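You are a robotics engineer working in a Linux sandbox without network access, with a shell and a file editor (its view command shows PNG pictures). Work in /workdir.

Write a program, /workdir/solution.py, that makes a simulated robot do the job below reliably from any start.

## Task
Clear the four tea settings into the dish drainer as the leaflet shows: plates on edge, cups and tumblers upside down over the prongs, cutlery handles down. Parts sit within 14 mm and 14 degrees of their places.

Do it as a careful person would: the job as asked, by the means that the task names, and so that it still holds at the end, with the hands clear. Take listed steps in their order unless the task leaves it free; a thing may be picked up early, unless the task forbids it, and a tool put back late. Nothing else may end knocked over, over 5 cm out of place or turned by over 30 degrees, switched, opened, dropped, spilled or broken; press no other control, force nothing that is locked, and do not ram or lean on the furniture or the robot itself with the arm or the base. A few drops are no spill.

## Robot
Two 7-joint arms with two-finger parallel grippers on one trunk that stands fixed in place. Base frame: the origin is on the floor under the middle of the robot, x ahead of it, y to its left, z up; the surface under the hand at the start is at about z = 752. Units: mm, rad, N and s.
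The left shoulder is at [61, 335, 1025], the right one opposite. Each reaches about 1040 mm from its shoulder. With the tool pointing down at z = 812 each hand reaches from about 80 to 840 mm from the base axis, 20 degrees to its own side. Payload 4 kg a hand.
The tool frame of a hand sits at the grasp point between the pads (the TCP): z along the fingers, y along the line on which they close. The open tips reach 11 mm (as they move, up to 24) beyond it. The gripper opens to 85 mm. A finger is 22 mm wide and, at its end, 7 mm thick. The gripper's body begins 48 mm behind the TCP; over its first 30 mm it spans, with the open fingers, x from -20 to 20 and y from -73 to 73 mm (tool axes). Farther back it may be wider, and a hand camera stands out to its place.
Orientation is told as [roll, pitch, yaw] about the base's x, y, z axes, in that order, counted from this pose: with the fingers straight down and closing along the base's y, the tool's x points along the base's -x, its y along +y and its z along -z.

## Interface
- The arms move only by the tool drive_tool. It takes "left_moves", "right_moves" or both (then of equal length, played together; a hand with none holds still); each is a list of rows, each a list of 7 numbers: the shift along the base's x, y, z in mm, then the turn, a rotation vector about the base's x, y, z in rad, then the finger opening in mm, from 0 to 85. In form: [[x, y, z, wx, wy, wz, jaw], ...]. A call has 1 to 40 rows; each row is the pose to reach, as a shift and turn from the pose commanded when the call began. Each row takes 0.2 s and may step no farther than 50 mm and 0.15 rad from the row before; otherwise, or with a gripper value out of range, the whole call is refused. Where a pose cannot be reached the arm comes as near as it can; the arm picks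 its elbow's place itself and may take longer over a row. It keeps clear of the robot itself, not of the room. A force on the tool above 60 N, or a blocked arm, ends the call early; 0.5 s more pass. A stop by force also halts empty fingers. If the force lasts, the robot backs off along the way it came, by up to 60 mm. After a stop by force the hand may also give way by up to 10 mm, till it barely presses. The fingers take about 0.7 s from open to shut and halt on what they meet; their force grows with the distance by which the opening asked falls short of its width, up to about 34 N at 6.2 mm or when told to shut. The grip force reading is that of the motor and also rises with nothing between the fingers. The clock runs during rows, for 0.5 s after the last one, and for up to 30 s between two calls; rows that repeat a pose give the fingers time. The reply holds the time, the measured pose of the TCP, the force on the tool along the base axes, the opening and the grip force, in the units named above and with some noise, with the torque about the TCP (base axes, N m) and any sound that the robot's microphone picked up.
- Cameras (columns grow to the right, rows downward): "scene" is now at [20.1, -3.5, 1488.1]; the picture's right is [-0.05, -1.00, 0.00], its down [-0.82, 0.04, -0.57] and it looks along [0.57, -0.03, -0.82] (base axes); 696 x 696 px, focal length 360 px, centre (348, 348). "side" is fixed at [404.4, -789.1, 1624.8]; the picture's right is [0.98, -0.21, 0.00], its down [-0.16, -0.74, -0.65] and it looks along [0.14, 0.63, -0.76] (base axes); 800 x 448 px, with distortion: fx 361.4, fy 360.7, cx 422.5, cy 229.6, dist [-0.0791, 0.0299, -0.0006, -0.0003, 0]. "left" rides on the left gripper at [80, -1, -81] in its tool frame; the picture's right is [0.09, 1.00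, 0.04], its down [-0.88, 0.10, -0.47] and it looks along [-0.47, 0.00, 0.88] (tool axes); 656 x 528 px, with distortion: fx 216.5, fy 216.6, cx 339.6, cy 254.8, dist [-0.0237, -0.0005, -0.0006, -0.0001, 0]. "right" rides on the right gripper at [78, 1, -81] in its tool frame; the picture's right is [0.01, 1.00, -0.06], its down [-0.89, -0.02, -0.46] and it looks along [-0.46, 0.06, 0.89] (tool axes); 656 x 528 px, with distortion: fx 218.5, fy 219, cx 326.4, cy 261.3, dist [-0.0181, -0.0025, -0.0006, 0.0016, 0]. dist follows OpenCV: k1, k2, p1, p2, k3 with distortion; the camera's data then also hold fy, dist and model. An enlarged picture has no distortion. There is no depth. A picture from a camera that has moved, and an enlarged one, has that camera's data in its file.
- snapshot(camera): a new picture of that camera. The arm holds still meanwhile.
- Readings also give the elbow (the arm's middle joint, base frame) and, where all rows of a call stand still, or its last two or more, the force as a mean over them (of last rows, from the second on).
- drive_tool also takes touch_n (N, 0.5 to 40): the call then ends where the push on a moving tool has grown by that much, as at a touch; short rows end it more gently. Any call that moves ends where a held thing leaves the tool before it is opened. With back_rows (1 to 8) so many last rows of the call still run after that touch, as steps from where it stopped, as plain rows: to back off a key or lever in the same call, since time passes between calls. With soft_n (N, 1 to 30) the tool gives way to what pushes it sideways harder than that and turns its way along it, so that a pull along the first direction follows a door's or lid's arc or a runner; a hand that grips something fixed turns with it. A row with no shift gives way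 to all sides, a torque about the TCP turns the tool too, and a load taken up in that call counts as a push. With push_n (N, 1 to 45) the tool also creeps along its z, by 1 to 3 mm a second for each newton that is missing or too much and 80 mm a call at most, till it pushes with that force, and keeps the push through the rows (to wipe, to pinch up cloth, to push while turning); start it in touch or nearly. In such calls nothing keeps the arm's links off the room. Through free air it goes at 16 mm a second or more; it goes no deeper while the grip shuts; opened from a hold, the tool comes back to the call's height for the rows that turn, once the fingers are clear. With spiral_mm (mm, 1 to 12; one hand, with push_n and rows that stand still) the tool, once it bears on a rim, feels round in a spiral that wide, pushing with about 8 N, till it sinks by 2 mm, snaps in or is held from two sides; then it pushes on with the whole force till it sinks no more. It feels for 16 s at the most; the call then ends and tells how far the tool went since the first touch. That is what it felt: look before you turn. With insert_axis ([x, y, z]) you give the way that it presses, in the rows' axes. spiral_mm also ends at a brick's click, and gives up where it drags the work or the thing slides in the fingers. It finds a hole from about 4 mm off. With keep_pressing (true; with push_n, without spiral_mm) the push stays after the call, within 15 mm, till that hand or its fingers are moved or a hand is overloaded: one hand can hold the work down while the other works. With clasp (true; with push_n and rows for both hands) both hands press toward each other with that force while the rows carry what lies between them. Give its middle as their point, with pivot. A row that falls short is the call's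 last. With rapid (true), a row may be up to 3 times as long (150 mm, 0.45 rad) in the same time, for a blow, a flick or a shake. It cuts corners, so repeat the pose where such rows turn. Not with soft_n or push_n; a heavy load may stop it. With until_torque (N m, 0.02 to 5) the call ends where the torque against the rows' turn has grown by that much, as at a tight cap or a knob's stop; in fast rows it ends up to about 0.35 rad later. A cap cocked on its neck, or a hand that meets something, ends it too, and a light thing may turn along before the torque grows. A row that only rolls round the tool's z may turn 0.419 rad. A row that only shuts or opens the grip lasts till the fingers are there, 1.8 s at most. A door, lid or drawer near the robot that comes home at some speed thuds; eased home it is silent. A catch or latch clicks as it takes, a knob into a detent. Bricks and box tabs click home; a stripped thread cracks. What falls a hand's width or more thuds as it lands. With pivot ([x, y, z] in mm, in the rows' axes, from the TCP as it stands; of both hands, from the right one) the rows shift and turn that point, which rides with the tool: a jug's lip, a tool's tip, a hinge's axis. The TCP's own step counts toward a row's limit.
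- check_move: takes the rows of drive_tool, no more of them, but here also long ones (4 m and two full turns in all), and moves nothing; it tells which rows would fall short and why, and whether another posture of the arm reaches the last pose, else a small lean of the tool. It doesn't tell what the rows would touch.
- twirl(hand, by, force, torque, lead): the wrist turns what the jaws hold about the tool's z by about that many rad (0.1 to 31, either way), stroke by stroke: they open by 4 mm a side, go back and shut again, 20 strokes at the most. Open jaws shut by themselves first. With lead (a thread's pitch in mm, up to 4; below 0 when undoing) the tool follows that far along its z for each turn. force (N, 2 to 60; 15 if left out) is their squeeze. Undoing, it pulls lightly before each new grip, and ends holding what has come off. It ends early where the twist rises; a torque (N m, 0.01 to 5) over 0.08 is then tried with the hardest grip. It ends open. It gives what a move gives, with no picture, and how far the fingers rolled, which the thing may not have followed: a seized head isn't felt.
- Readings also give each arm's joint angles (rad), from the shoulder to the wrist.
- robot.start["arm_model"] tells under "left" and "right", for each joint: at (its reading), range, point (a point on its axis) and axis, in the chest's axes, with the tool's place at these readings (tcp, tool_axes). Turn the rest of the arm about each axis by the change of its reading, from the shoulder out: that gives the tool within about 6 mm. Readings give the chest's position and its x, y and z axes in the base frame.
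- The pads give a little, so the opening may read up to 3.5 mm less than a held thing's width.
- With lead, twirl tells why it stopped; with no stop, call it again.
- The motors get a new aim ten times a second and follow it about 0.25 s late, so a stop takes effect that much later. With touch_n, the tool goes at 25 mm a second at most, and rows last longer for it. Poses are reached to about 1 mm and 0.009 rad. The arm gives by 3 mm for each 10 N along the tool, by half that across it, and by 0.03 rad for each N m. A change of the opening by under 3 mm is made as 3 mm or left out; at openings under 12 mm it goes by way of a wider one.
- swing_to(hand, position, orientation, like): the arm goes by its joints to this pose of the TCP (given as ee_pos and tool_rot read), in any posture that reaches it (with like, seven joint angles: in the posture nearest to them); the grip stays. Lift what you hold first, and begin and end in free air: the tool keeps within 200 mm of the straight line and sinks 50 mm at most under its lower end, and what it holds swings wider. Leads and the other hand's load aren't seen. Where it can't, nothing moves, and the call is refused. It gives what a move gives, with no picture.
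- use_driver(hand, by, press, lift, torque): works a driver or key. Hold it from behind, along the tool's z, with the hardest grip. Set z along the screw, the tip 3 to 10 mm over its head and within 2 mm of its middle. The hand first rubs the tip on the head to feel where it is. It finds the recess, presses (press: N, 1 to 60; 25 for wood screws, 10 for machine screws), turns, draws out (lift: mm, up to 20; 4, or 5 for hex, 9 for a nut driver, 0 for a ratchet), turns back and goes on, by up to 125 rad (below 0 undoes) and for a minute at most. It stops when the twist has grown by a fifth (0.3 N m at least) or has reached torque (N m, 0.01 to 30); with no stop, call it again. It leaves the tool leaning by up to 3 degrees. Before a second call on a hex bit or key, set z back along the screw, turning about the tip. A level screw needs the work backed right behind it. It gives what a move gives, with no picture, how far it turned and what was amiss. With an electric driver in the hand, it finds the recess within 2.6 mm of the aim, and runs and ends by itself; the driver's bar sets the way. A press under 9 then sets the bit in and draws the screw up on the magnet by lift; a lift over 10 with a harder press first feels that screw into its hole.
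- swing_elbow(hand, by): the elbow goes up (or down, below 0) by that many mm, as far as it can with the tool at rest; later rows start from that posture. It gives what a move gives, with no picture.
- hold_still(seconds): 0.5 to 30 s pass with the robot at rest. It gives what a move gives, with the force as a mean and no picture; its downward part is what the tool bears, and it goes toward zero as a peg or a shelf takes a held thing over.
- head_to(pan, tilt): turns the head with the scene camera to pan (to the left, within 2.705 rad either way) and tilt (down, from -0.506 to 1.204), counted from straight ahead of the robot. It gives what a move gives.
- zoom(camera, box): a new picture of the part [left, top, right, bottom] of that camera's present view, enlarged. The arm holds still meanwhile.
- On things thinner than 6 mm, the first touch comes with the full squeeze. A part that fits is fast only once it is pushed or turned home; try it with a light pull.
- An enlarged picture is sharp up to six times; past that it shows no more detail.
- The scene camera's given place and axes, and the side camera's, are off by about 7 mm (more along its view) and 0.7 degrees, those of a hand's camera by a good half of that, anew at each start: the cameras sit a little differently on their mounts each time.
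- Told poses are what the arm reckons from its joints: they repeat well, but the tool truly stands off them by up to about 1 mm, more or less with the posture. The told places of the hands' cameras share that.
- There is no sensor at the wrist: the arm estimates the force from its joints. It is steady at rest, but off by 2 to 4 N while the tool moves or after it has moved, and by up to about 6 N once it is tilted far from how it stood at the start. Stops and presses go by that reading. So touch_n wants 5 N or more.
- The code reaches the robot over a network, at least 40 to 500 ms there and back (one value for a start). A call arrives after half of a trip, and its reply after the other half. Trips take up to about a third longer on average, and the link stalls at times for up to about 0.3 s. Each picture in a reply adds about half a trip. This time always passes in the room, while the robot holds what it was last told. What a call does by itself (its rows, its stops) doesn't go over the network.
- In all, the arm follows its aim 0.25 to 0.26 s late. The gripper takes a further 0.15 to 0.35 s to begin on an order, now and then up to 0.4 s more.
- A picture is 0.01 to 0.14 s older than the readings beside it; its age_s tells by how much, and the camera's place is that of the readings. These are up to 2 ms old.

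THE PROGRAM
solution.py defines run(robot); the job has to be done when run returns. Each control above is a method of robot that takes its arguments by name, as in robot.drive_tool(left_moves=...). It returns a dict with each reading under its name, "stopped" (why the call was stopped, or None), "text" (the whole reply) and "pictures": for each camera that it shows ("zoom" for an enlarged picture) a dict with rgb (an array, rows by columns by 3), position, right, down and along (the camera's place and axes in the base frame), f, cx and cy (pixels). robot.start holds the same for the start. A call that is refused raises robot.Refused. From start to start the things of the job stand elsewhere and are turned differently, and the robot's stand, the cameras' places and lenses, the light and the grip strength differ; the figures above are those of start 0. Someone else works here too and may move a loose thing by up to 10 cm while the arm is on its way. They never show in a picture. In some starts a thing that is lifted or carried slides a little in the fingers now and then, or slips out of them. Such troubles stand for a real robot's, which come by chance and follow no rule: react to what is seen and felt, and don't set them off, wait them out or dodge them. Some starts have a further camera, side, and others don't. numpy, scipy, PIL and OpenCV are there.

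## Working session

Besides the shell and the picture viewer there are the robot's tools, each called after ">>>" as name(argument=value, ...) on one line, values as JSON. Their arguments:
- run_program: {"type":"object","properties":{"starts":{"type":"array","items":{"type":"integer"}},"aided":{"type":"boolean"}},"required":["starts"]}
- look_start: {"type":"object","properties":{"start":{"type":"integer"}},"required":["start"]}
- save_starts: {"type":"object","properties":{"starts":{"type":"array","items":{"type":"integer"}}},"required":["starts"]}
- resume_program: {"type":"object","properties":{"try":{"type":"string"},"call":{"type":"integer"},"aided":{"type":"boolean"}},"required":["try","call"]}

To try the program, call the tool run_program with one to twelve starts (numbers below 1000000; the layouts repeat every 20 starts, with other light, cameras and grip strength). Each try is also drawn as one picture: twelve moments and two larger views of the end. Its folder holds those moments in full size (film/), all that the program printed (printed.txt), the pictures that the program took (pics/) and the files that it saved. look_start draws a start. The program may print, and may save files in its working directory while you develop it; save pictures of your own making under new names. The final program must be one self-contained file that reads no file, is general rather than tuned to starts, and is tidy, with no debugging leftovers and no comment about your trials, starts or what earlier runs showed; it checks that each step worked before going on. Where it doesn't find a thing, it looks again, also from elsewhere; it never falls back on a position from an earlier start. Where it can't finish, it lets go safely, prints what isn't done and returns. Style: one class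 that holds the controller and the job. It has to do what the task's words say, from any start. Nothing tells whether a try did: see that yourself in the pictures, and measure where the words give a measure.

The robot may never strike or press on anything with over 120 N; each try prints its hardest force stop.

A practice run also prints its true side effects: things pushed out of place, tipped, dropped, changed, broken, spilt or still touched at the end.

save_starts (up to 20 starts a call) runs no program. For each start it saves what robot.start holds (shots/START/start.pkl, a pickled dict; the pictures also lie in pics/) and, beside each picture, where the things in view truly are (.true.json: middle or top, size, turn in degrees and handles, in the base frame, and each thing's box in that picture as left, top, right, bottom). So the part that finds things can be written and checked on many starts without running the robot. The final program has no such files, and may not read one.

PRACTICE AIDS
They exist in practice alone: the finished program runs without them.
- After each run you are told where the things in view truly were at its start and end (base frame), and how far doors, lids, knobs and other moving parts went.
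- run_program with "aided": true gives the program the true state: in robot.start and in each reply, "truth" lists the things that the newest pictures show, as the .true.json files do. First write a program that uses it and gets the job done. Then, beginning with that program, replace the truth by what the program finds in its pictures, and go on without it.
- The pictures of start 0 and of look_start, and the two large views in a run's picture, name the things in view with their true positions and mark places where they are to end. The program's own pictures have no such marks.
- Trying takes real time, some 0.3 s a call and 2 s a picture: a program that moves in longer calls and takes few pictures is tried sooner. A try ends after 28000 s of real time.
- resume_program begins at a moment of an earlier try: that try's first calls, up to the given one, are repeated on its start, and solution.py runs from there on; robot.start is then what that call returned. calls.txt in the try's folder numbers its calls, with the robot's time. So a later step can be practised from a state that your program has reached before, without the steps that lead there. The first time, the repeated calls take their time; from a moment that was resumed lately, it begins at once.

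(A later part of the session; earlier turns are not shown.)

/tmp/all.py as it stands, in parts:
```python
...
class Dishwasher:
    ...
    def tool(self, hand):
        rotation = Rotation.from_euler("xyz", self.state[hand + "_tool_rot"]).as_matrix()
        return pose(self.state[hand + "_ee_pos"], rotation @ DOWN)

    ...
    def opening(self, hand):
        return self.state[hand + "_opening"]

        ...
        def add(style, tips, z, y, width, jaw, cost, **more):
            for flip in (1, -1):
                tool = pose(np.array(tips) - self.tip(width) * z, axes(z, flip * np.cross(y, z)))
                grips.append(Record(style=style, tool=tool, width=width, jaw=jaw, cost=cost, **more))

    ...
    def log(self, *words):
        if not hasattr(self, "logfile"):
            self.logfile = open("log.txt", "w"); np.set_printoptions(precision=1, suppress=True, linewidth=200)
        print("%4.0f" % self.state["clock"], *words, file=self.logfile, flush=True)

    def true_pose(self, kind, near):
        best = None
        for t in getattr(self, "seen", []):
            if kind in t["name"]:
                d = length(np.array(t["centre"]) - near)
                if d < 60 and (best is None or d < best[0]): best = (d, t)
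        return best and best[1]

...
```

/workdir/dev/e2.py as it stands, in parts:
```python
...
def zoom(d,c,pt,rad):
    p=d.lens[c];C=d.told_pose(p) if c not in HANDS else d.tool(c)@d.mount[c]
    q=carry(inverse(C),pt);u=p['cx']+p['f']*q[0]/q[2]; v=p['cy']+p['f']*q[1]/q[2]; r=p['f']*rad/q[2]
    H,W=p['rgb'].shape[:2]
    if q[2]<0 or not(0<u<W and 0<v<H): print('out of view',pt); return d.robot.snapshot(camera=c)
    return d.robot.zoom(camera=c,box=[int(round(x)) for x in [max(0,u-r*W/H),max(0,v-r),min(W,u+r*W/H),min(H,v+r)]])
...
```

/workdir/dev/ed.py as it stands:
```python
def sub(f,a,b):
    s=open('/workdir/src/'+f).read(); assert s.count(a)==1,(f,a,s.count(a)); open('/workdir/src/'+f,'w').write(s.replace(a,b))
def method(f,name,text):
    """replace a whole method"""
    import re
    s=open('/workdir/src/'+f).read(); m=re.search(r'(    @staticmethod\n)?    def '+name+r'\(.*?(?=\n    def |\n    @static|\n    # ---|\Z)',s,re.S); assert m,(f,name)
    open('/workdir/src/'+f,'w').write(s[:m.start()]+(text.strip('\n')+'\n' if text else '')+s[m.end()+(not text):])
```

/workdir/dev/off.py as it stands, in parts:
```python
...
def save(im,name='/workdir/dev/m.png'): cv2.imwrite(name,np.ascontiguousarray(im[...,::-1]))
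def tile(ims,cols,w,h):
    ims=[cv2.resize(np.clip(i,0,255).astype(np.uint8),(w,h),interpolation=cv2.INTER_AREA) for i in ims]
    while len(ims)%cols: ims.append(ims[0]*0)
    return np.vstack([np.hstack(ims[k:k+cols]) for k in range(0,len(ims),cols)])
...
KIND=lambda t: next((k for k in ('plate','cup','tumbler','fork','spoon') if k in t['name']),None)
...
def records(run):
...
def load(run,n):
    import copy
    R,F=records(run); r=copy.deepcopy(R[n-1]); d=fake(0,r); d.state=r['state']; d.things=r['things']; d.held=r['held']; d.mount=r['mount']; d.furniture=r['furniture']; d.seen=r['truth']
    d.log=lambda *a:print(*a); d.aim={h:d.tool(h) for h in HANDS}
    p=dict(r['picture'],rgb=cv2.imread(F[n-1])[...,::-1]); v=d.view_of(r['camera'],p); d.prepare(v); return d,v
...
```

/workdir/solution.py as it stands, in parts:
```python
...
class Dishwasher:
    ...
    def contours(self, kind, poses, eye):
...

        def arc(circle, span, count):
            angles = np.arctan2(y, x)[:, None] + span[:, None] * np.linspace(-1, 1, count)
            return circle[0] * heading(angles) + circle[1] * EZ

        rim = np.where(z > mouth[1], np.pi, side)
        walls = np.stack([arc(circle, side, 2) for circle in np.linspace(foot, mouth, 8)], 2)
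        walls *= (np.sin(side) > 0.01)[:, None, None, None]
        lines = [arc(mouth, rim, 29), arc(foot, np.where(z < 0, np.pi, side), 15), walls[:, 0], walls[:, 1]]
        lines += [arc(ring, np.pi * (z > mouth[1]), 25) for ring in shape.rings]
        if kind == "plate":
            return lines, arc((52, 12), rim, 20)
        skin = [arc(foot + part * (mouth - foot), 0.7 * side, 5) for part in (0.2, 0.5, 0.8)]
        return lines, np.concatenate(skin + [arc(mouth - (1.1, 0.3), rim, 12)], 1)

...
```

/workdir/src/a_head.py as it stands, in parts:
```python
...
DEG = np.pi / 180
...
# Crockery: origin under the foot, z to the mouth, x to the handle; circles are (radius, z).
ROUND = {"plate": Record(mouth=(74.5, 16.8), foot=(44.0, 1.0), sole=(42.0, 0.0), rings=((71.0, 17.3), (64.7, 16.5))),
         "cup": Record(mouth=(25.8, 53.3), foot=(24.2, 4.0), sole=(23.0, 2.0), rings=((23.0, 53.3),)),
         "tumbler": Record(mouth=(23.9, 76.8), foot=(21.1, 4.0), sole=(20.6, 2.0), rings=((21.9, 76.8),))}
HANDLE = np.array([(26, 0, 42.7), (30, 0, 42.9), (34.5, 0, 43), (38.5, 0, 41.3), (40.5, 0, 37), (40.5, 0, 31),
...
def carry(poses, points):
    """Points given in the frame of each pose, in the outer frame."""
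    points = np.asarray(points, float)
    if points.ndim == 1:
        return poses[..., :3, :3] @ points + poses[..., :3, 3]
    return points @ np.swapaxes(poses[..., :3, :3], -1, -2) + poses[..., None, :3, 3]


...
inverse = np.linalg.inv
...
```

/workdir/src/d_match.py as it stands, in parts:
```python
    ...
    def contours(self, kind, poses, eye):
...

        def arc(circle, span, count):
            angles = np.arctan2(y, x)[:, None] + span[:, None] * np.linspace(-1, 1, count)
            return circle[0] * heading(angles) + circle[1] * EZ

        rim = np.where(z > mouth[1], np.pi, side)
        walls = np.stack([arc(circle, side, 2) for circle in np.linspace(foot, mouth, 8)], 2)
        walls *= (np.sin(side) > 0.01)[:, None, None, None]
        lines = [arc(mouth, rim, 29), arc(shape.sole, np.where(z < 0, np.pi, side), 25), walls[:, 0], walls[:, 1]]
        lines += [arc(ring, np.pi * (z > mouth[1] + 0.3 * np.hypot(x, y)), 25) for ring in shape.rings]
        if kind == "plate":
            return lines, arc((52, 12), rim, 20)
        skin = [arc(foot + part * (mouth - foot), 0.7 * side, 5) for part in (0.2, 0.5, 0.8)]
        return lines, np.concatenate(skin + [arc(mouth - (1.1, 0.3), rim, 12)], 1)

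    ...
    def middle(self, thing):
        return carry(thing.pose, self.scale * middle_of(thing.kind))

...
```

```bash
cd /workdir && python3 - <<'E'
import sys,re; sys.path.insert(0,'dev')
from ed import *
sub('a_head.py','mouth=(74.5, 16.8), foot=(44.0, 1.0), sole=(42.0, 0.0), rings=((71.0, 17.3), (64.7, 16.5))','mouth=(74.5, 16.3), foot=(42.0, 0.0), rings=((70.8, 16.9), (64.7, 16.2))')
sub('a_head.py','mouth=(25.8, 53.3), foot=(24.2, 4.0), sole=(23.0, 2.0), rings=((23.0, 53.3),)','mouth=(25.1, 53.8), foot=(23.5, 2.0), rings=((23.0, 53.4),)')
sub('a_head.py','mouth=(23.9, 76.8), foot=(21.1, 4.0), sole=(20.6, 2.0), ','mouth=(23.3, 77.4), foot=(20.8, 2.0), ')
sub('d_match.py','arc(shape.sole, np','arc(foot, np')
E
cd dev; cat > t12.py <<'E'
from off import *
import re
for p in sorted(glob.glob('/workdir/runs/'+sys.argv[1]+'/log.txt')):
    run=p.split('/')[-2]; z=None
    for l in open(p):
        m=re.search(r'pick (\S+) rim.* jaw (\d+)',l)
        if m: z=m; pz=np.array(records(run)[0][last]['state'][m[1]+'_tool_rot']); tilt=np.arcsin(Rotation.from_euler('xyz',pz).as_matrix()[2,2])/DEG
        m=re.search(r' v(\d+) ',l)
        if m: last=int(m[1])
        if z and 'FIT plate' in l:
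            d,v=load(run,last); h=z[1]; t=d.held[h]; z=None
            if not t: continue
            T=d.true_pose('plate',d.middle(t))
            if T: c=carry(inverse(d.tool(h)),T['centre']); print(run[-2:],'%.0f'%tilt,(c*[1,np.sign(c[1]),1]-[0,0,74.7*d.scale]).round(1),T['tilt'],d.opening(h),end=' | ')
E
python3 -W ignore t12.py '018_start?'; echo; cd ../runs; grep -h "gripped\|taken" 018_start[0-3]/log.txt | awk '{printf "%s%.0f:%.1f ", substr($2,1,1), $5, $3-$5}'; echo;  grep -h "refit \(fork\|spoon\)" 018*/log.txt | awk '{print $5}' | sort -n | awk '{a[NR]=$1} END {print a[1],a[3],a[int(NR/10)],a[int(NR/2)]}'; grep -h "found \(fork\|spoon\)" 018*/log.txt | awk '{print $5}' | sort -n | awk '{a[NR]=$1} END {print a[1],a[3],a[int(NR/10)],a[int(NR/2)]}'; grep -h "SEAT cup" 018*/log.txt | sed 's/  */ /g' | cut -c15-70 | tr '\n' ';'
```

```text
t4 60 [-1.3 13.7 12.3] 90 4.3 | t4 72 [ 0.1 13.7 12.2] 90 4.1 | t4 60 [-1.  13.4 13.5] 91 4.1 | t5 60 [-0.4 13.  13.4] 90 4.0 | t5 60 [-0.3 13.3 13.4] 90 4.0 | t5 60 [-0.6 13.2 13.4] 90 4.0 | t6 60 [ 0.9 13.3 12.9] 90 4.5 | t6 60 [-0.1 12.6 11.7] 90 4.0 | t6 60 [-2.1 13.  12.2] 90 4.0 | t7 45 [-1.5 12.8 14.2] 90 3.6 | t7 60 [-1.5 13.  14.5] 90 4.3 | t7 60 [ 0.9 13.1 13.2] 90 4.0 | t8 60 [ 2.8 12.1 17.9] 91 4.1 | t8 45 [-0.8 10.8 17.9] 92 4.3 | t8 45 [ 2.3 12.  16.5] 91 4.3 | t9 60 [-0.4 13.3 13.2] 90 4.3 | t9 60 [-0.7 12.9 12.7] 90 4.3 | t9 60 [ 0.7 12.8 12.8] 90 4.3 | 
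g48:1.3 t47:1.0 g48:1.3 t47:1.0 g48:0.7 t47:0.7 g48:0.7 t47:1.0 g44:1.1 t41:0.1 g44:0.3 t41:0.6 g44:1.1 t41:0.6 g44:0.8 t41:0.6 g48:1.1 t48:1.0 g48:1.5 t48:1.0 g48:1.1 t48:1.4 g48:1.1 t48:1.0 g45:0.8 t42:1.0 g45:1.2 t42:-0.2 g45:1.6 t42:0.6 g45:1.2 t42:0.6 g51:0.8 t50:1.0 g51:0.8 t50:1.0 g51:0.1 t50:1.0 g51:0.8 t50:1.0 g47:1.1 t44:-0.5 g47:1.1 t44:0.2 g47:-0.1 t44:0.0 g47:0.6 t44:0.2 g48:0.8 t47:1.0 g48:0.8 t47:1.0 g48:1.1 t47:0.7 g48:1.1 t47:1.0 g44:1.1 t41:0.5 g44:1.1 t41:0.5 g44:0.4 t41:0.5 g44:0.4 t41:0.2 
0.67 0.68 0.73 0.80
0.82 0.83 0.86 0.92
0 [-0.8 2.3 -1.2] [-0.4 2.7 0.2];1 [-1.7 -1.1 -1.3] [-1.5 1.3 -2.4];2 [ 1. 5. -1.3] [-1.5 3.2 -0. ];3 [-1.6 -2.6 0.9] [ 3.6 -0.4 0. ];0 [ 2.5 5. -3.7] [-2.1 1.7 -0.2];3 [1.3 1. 2.4] [-0.4 1.6 2.7];2 [0.1 1.3 0.6] [-2.1 0.1 0.1];1 [-1.6 1. -4. ] [ 3.8 3.3 -0.2];0 [-0.5 0.8 -1.2] [-1.2 1.3 -0.1];1 [ 0.7 0.3 -1.6] [-1.8 2.2 -5.1];2 [-0.9 1.3 -1. ] [-0.8 -0.3 2.8];3 [-1.4 -0.9 -2.1] [ 3.6 3.1 -2.6];0 [-0.8 0.4 -2.6] [-3.1 2.4 2.4];3 [-0.9 -2.5 1.6] [4.9 0.6 0.2];2 [-0.8 -0.6 -4.4] [-1.1 1.5 2.6];1 [-0.7 3.8 -0.6] [2.4 3.2 0.2];
```

```bash
cd /workdir; ls runs/002_start0/pics | grep png | head -30 | tr '\n' ' '; cd dev; python3 -W ignore - <<'E'
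from off import *
for s in range(10):
    R=records(f'018_start{s}')[0]; sz={}
    for r in R:
        for t in r['truth']: sz.setdefault(KIND(t),set()).add(max(t['size']))
    print(s,round(R[-1]['scale'],3),{k:[round(x/R[-1]['scale']) for x in v] for k,v in sorted(sz.items(),key=str)})
F=sorted(glob.glob('/workdir/runs/002_start0/pics/*zoom.png'))
ims=[]
for f in F[:12]:
    im=cv2.imread(f)[...,::-1].copy(); cv2.putText(im,f.split('/')[-1][:3],(5,60),0,2,(255,0,0),4); ims.append(im)
save(tile(ims,6,250,250))
E
```

```text
000_left.png 000_right.png 000_scene.png 000_side.png 001_zoom.png 002_zoom.png 003_zoom.png 004_zoom.png 005_zoom.png 006_zoom.png 007_zoom.png 008_zoom.png 009_zoom.png 010_zoom.png 011_zoom.png 0 0.958 {'cup': [72], 'fork': [136], 'plate': [151], 'spoon': [120], 'tumbler': [77], None: [426]}
1 0.967 {'cup': [72], 'fork': [137], 'plate': [152], 'spoon': [121], 'tumbler': [78], None: [428]}
2 1.011 {'cup': [71], 'fork': [135], 'plate': [150], 'spoon': [120], 'tumbler': [77], None: [423]}
3 0.958 {'cup': [71], 'fork': [135], 'plate': [150], 'spoon': [120], 'tumbler': [77], None: [424]}
4 1.01 {'cup': [71], 'fork': [136], 'plate': [150], 'spoon': [121], 'tumbler': [77], None: [426]}
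5 0.98 {'cup': [71], 'fork': [134], 'plate': [149], 'spoon': [119], 'tumbler': [77], None: [421]}
6 0.972 {'cup': [71], 'fork': [135], 'plate': [150], 'spoon': [119], 'tumbler': [77], None: [423]}
7 0.977 {'cup': [72], 'fork': [134], 'plate': [150], 'spoon': [120], 'tumbler': [77], None: [423]}
8 0.984 {'cup': [72], 'fork': [135], 'plate': [150], 'spoon': [121], 'tumbler': [77], None: [426]}
9 1.0 {'cup': [72], 'fork': [135], 'plate': [150], 'spoon': [120], 'tumbler': [77], None: [424]}
```

View /workdir/dev/m.png

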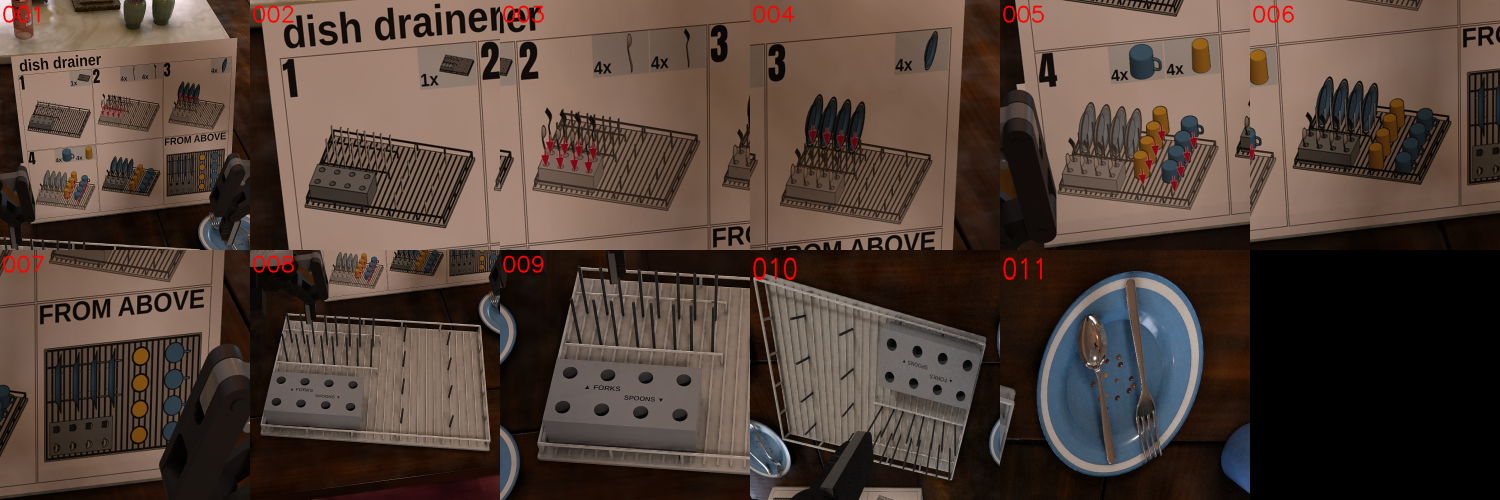

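```bash
cd /workdir/dev; python3 -W ignore - <<'E'
from off import *
D=pickle.load(open('/workdir/runs/015_start9/data.pkl','rb'))
im=cv2.imread('/workdir/runs/002_start0/pics/007_zoom.png')[...,::-1]; print(im.shape)
save(cv2.resize(np.clip(im[220:610,100:620]*2.0,0,255).astype(np.uint8),None,fx=2.5,fy=2.5,interpolation=cv2.INTER_CUBIC))
E
```

```text
(696, 696, 3)
```

View /workdir/dev/m.png

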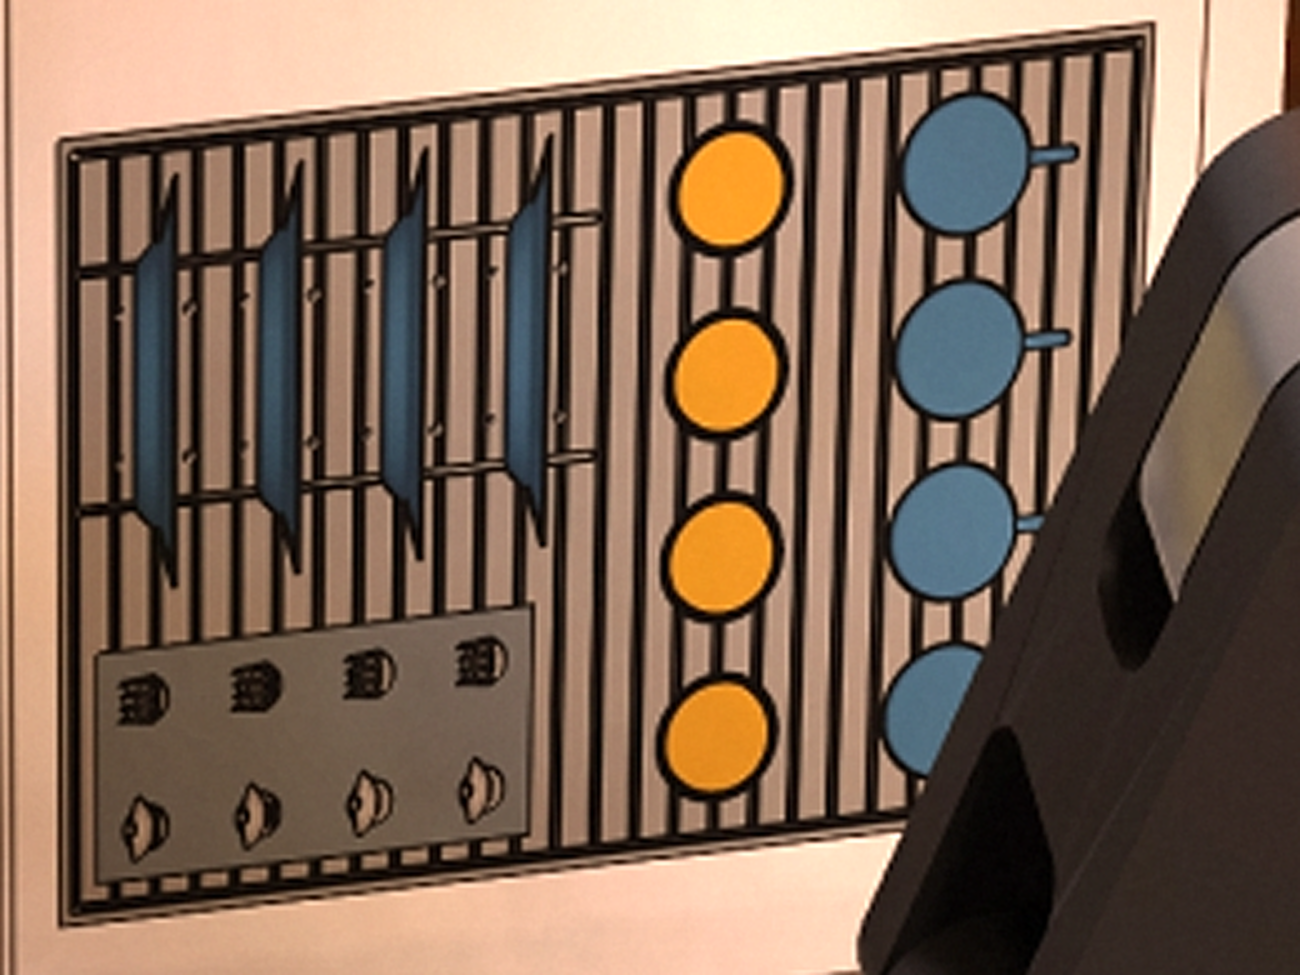

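```bash
cd /workdir/dev; python3 - <<'E'
import numpy as np,cv2
px=np.float32([(58,142),(1155,21),(60,927),(530,833),(533,603),(731,188),(717,737)]); w=np.float32([(-210,143),(210,143),(-210,-143),(-26,-128),(-26,-42),(48,100.5),(48,-100)])
H=cv2.findHomography(px,w)[0]; f=lambda p:cv2.perspectiveTransform(np.float32([p]),H)[0].round(1).tolist()
print(np.round(f(px)-w,1).tolist()); print('cups',np.round(f([(966,164),(959,349),(952,531)]),1).tolist()); print('plate',np.round(f([(154,382),(528,342)]),1).tolist(),'fork',np.round(f([(474,662),(362,675)]),1).tolist(),'spoon',np.round(f([(475,790),(362,803)]),1).tolist())
E
```

```text
[[0.1, 0.0], [0.0, 0.2], [-0.3, 0.2], [0.5, 0.1], [0.2, -0.3], [-0.1, -0.1], [-0.4, 0.0]]
cups [[138.7, 99.6], [138.4, 33.1], [138.1, -33.4]]
plate [[-173.5, 53.8], [-29.4, 53.1]] fork [[-48.6, -61.7], [-92.3, -61.7]] spoon [[-47.5, -109.4], [-91.9, -109.4]]
```

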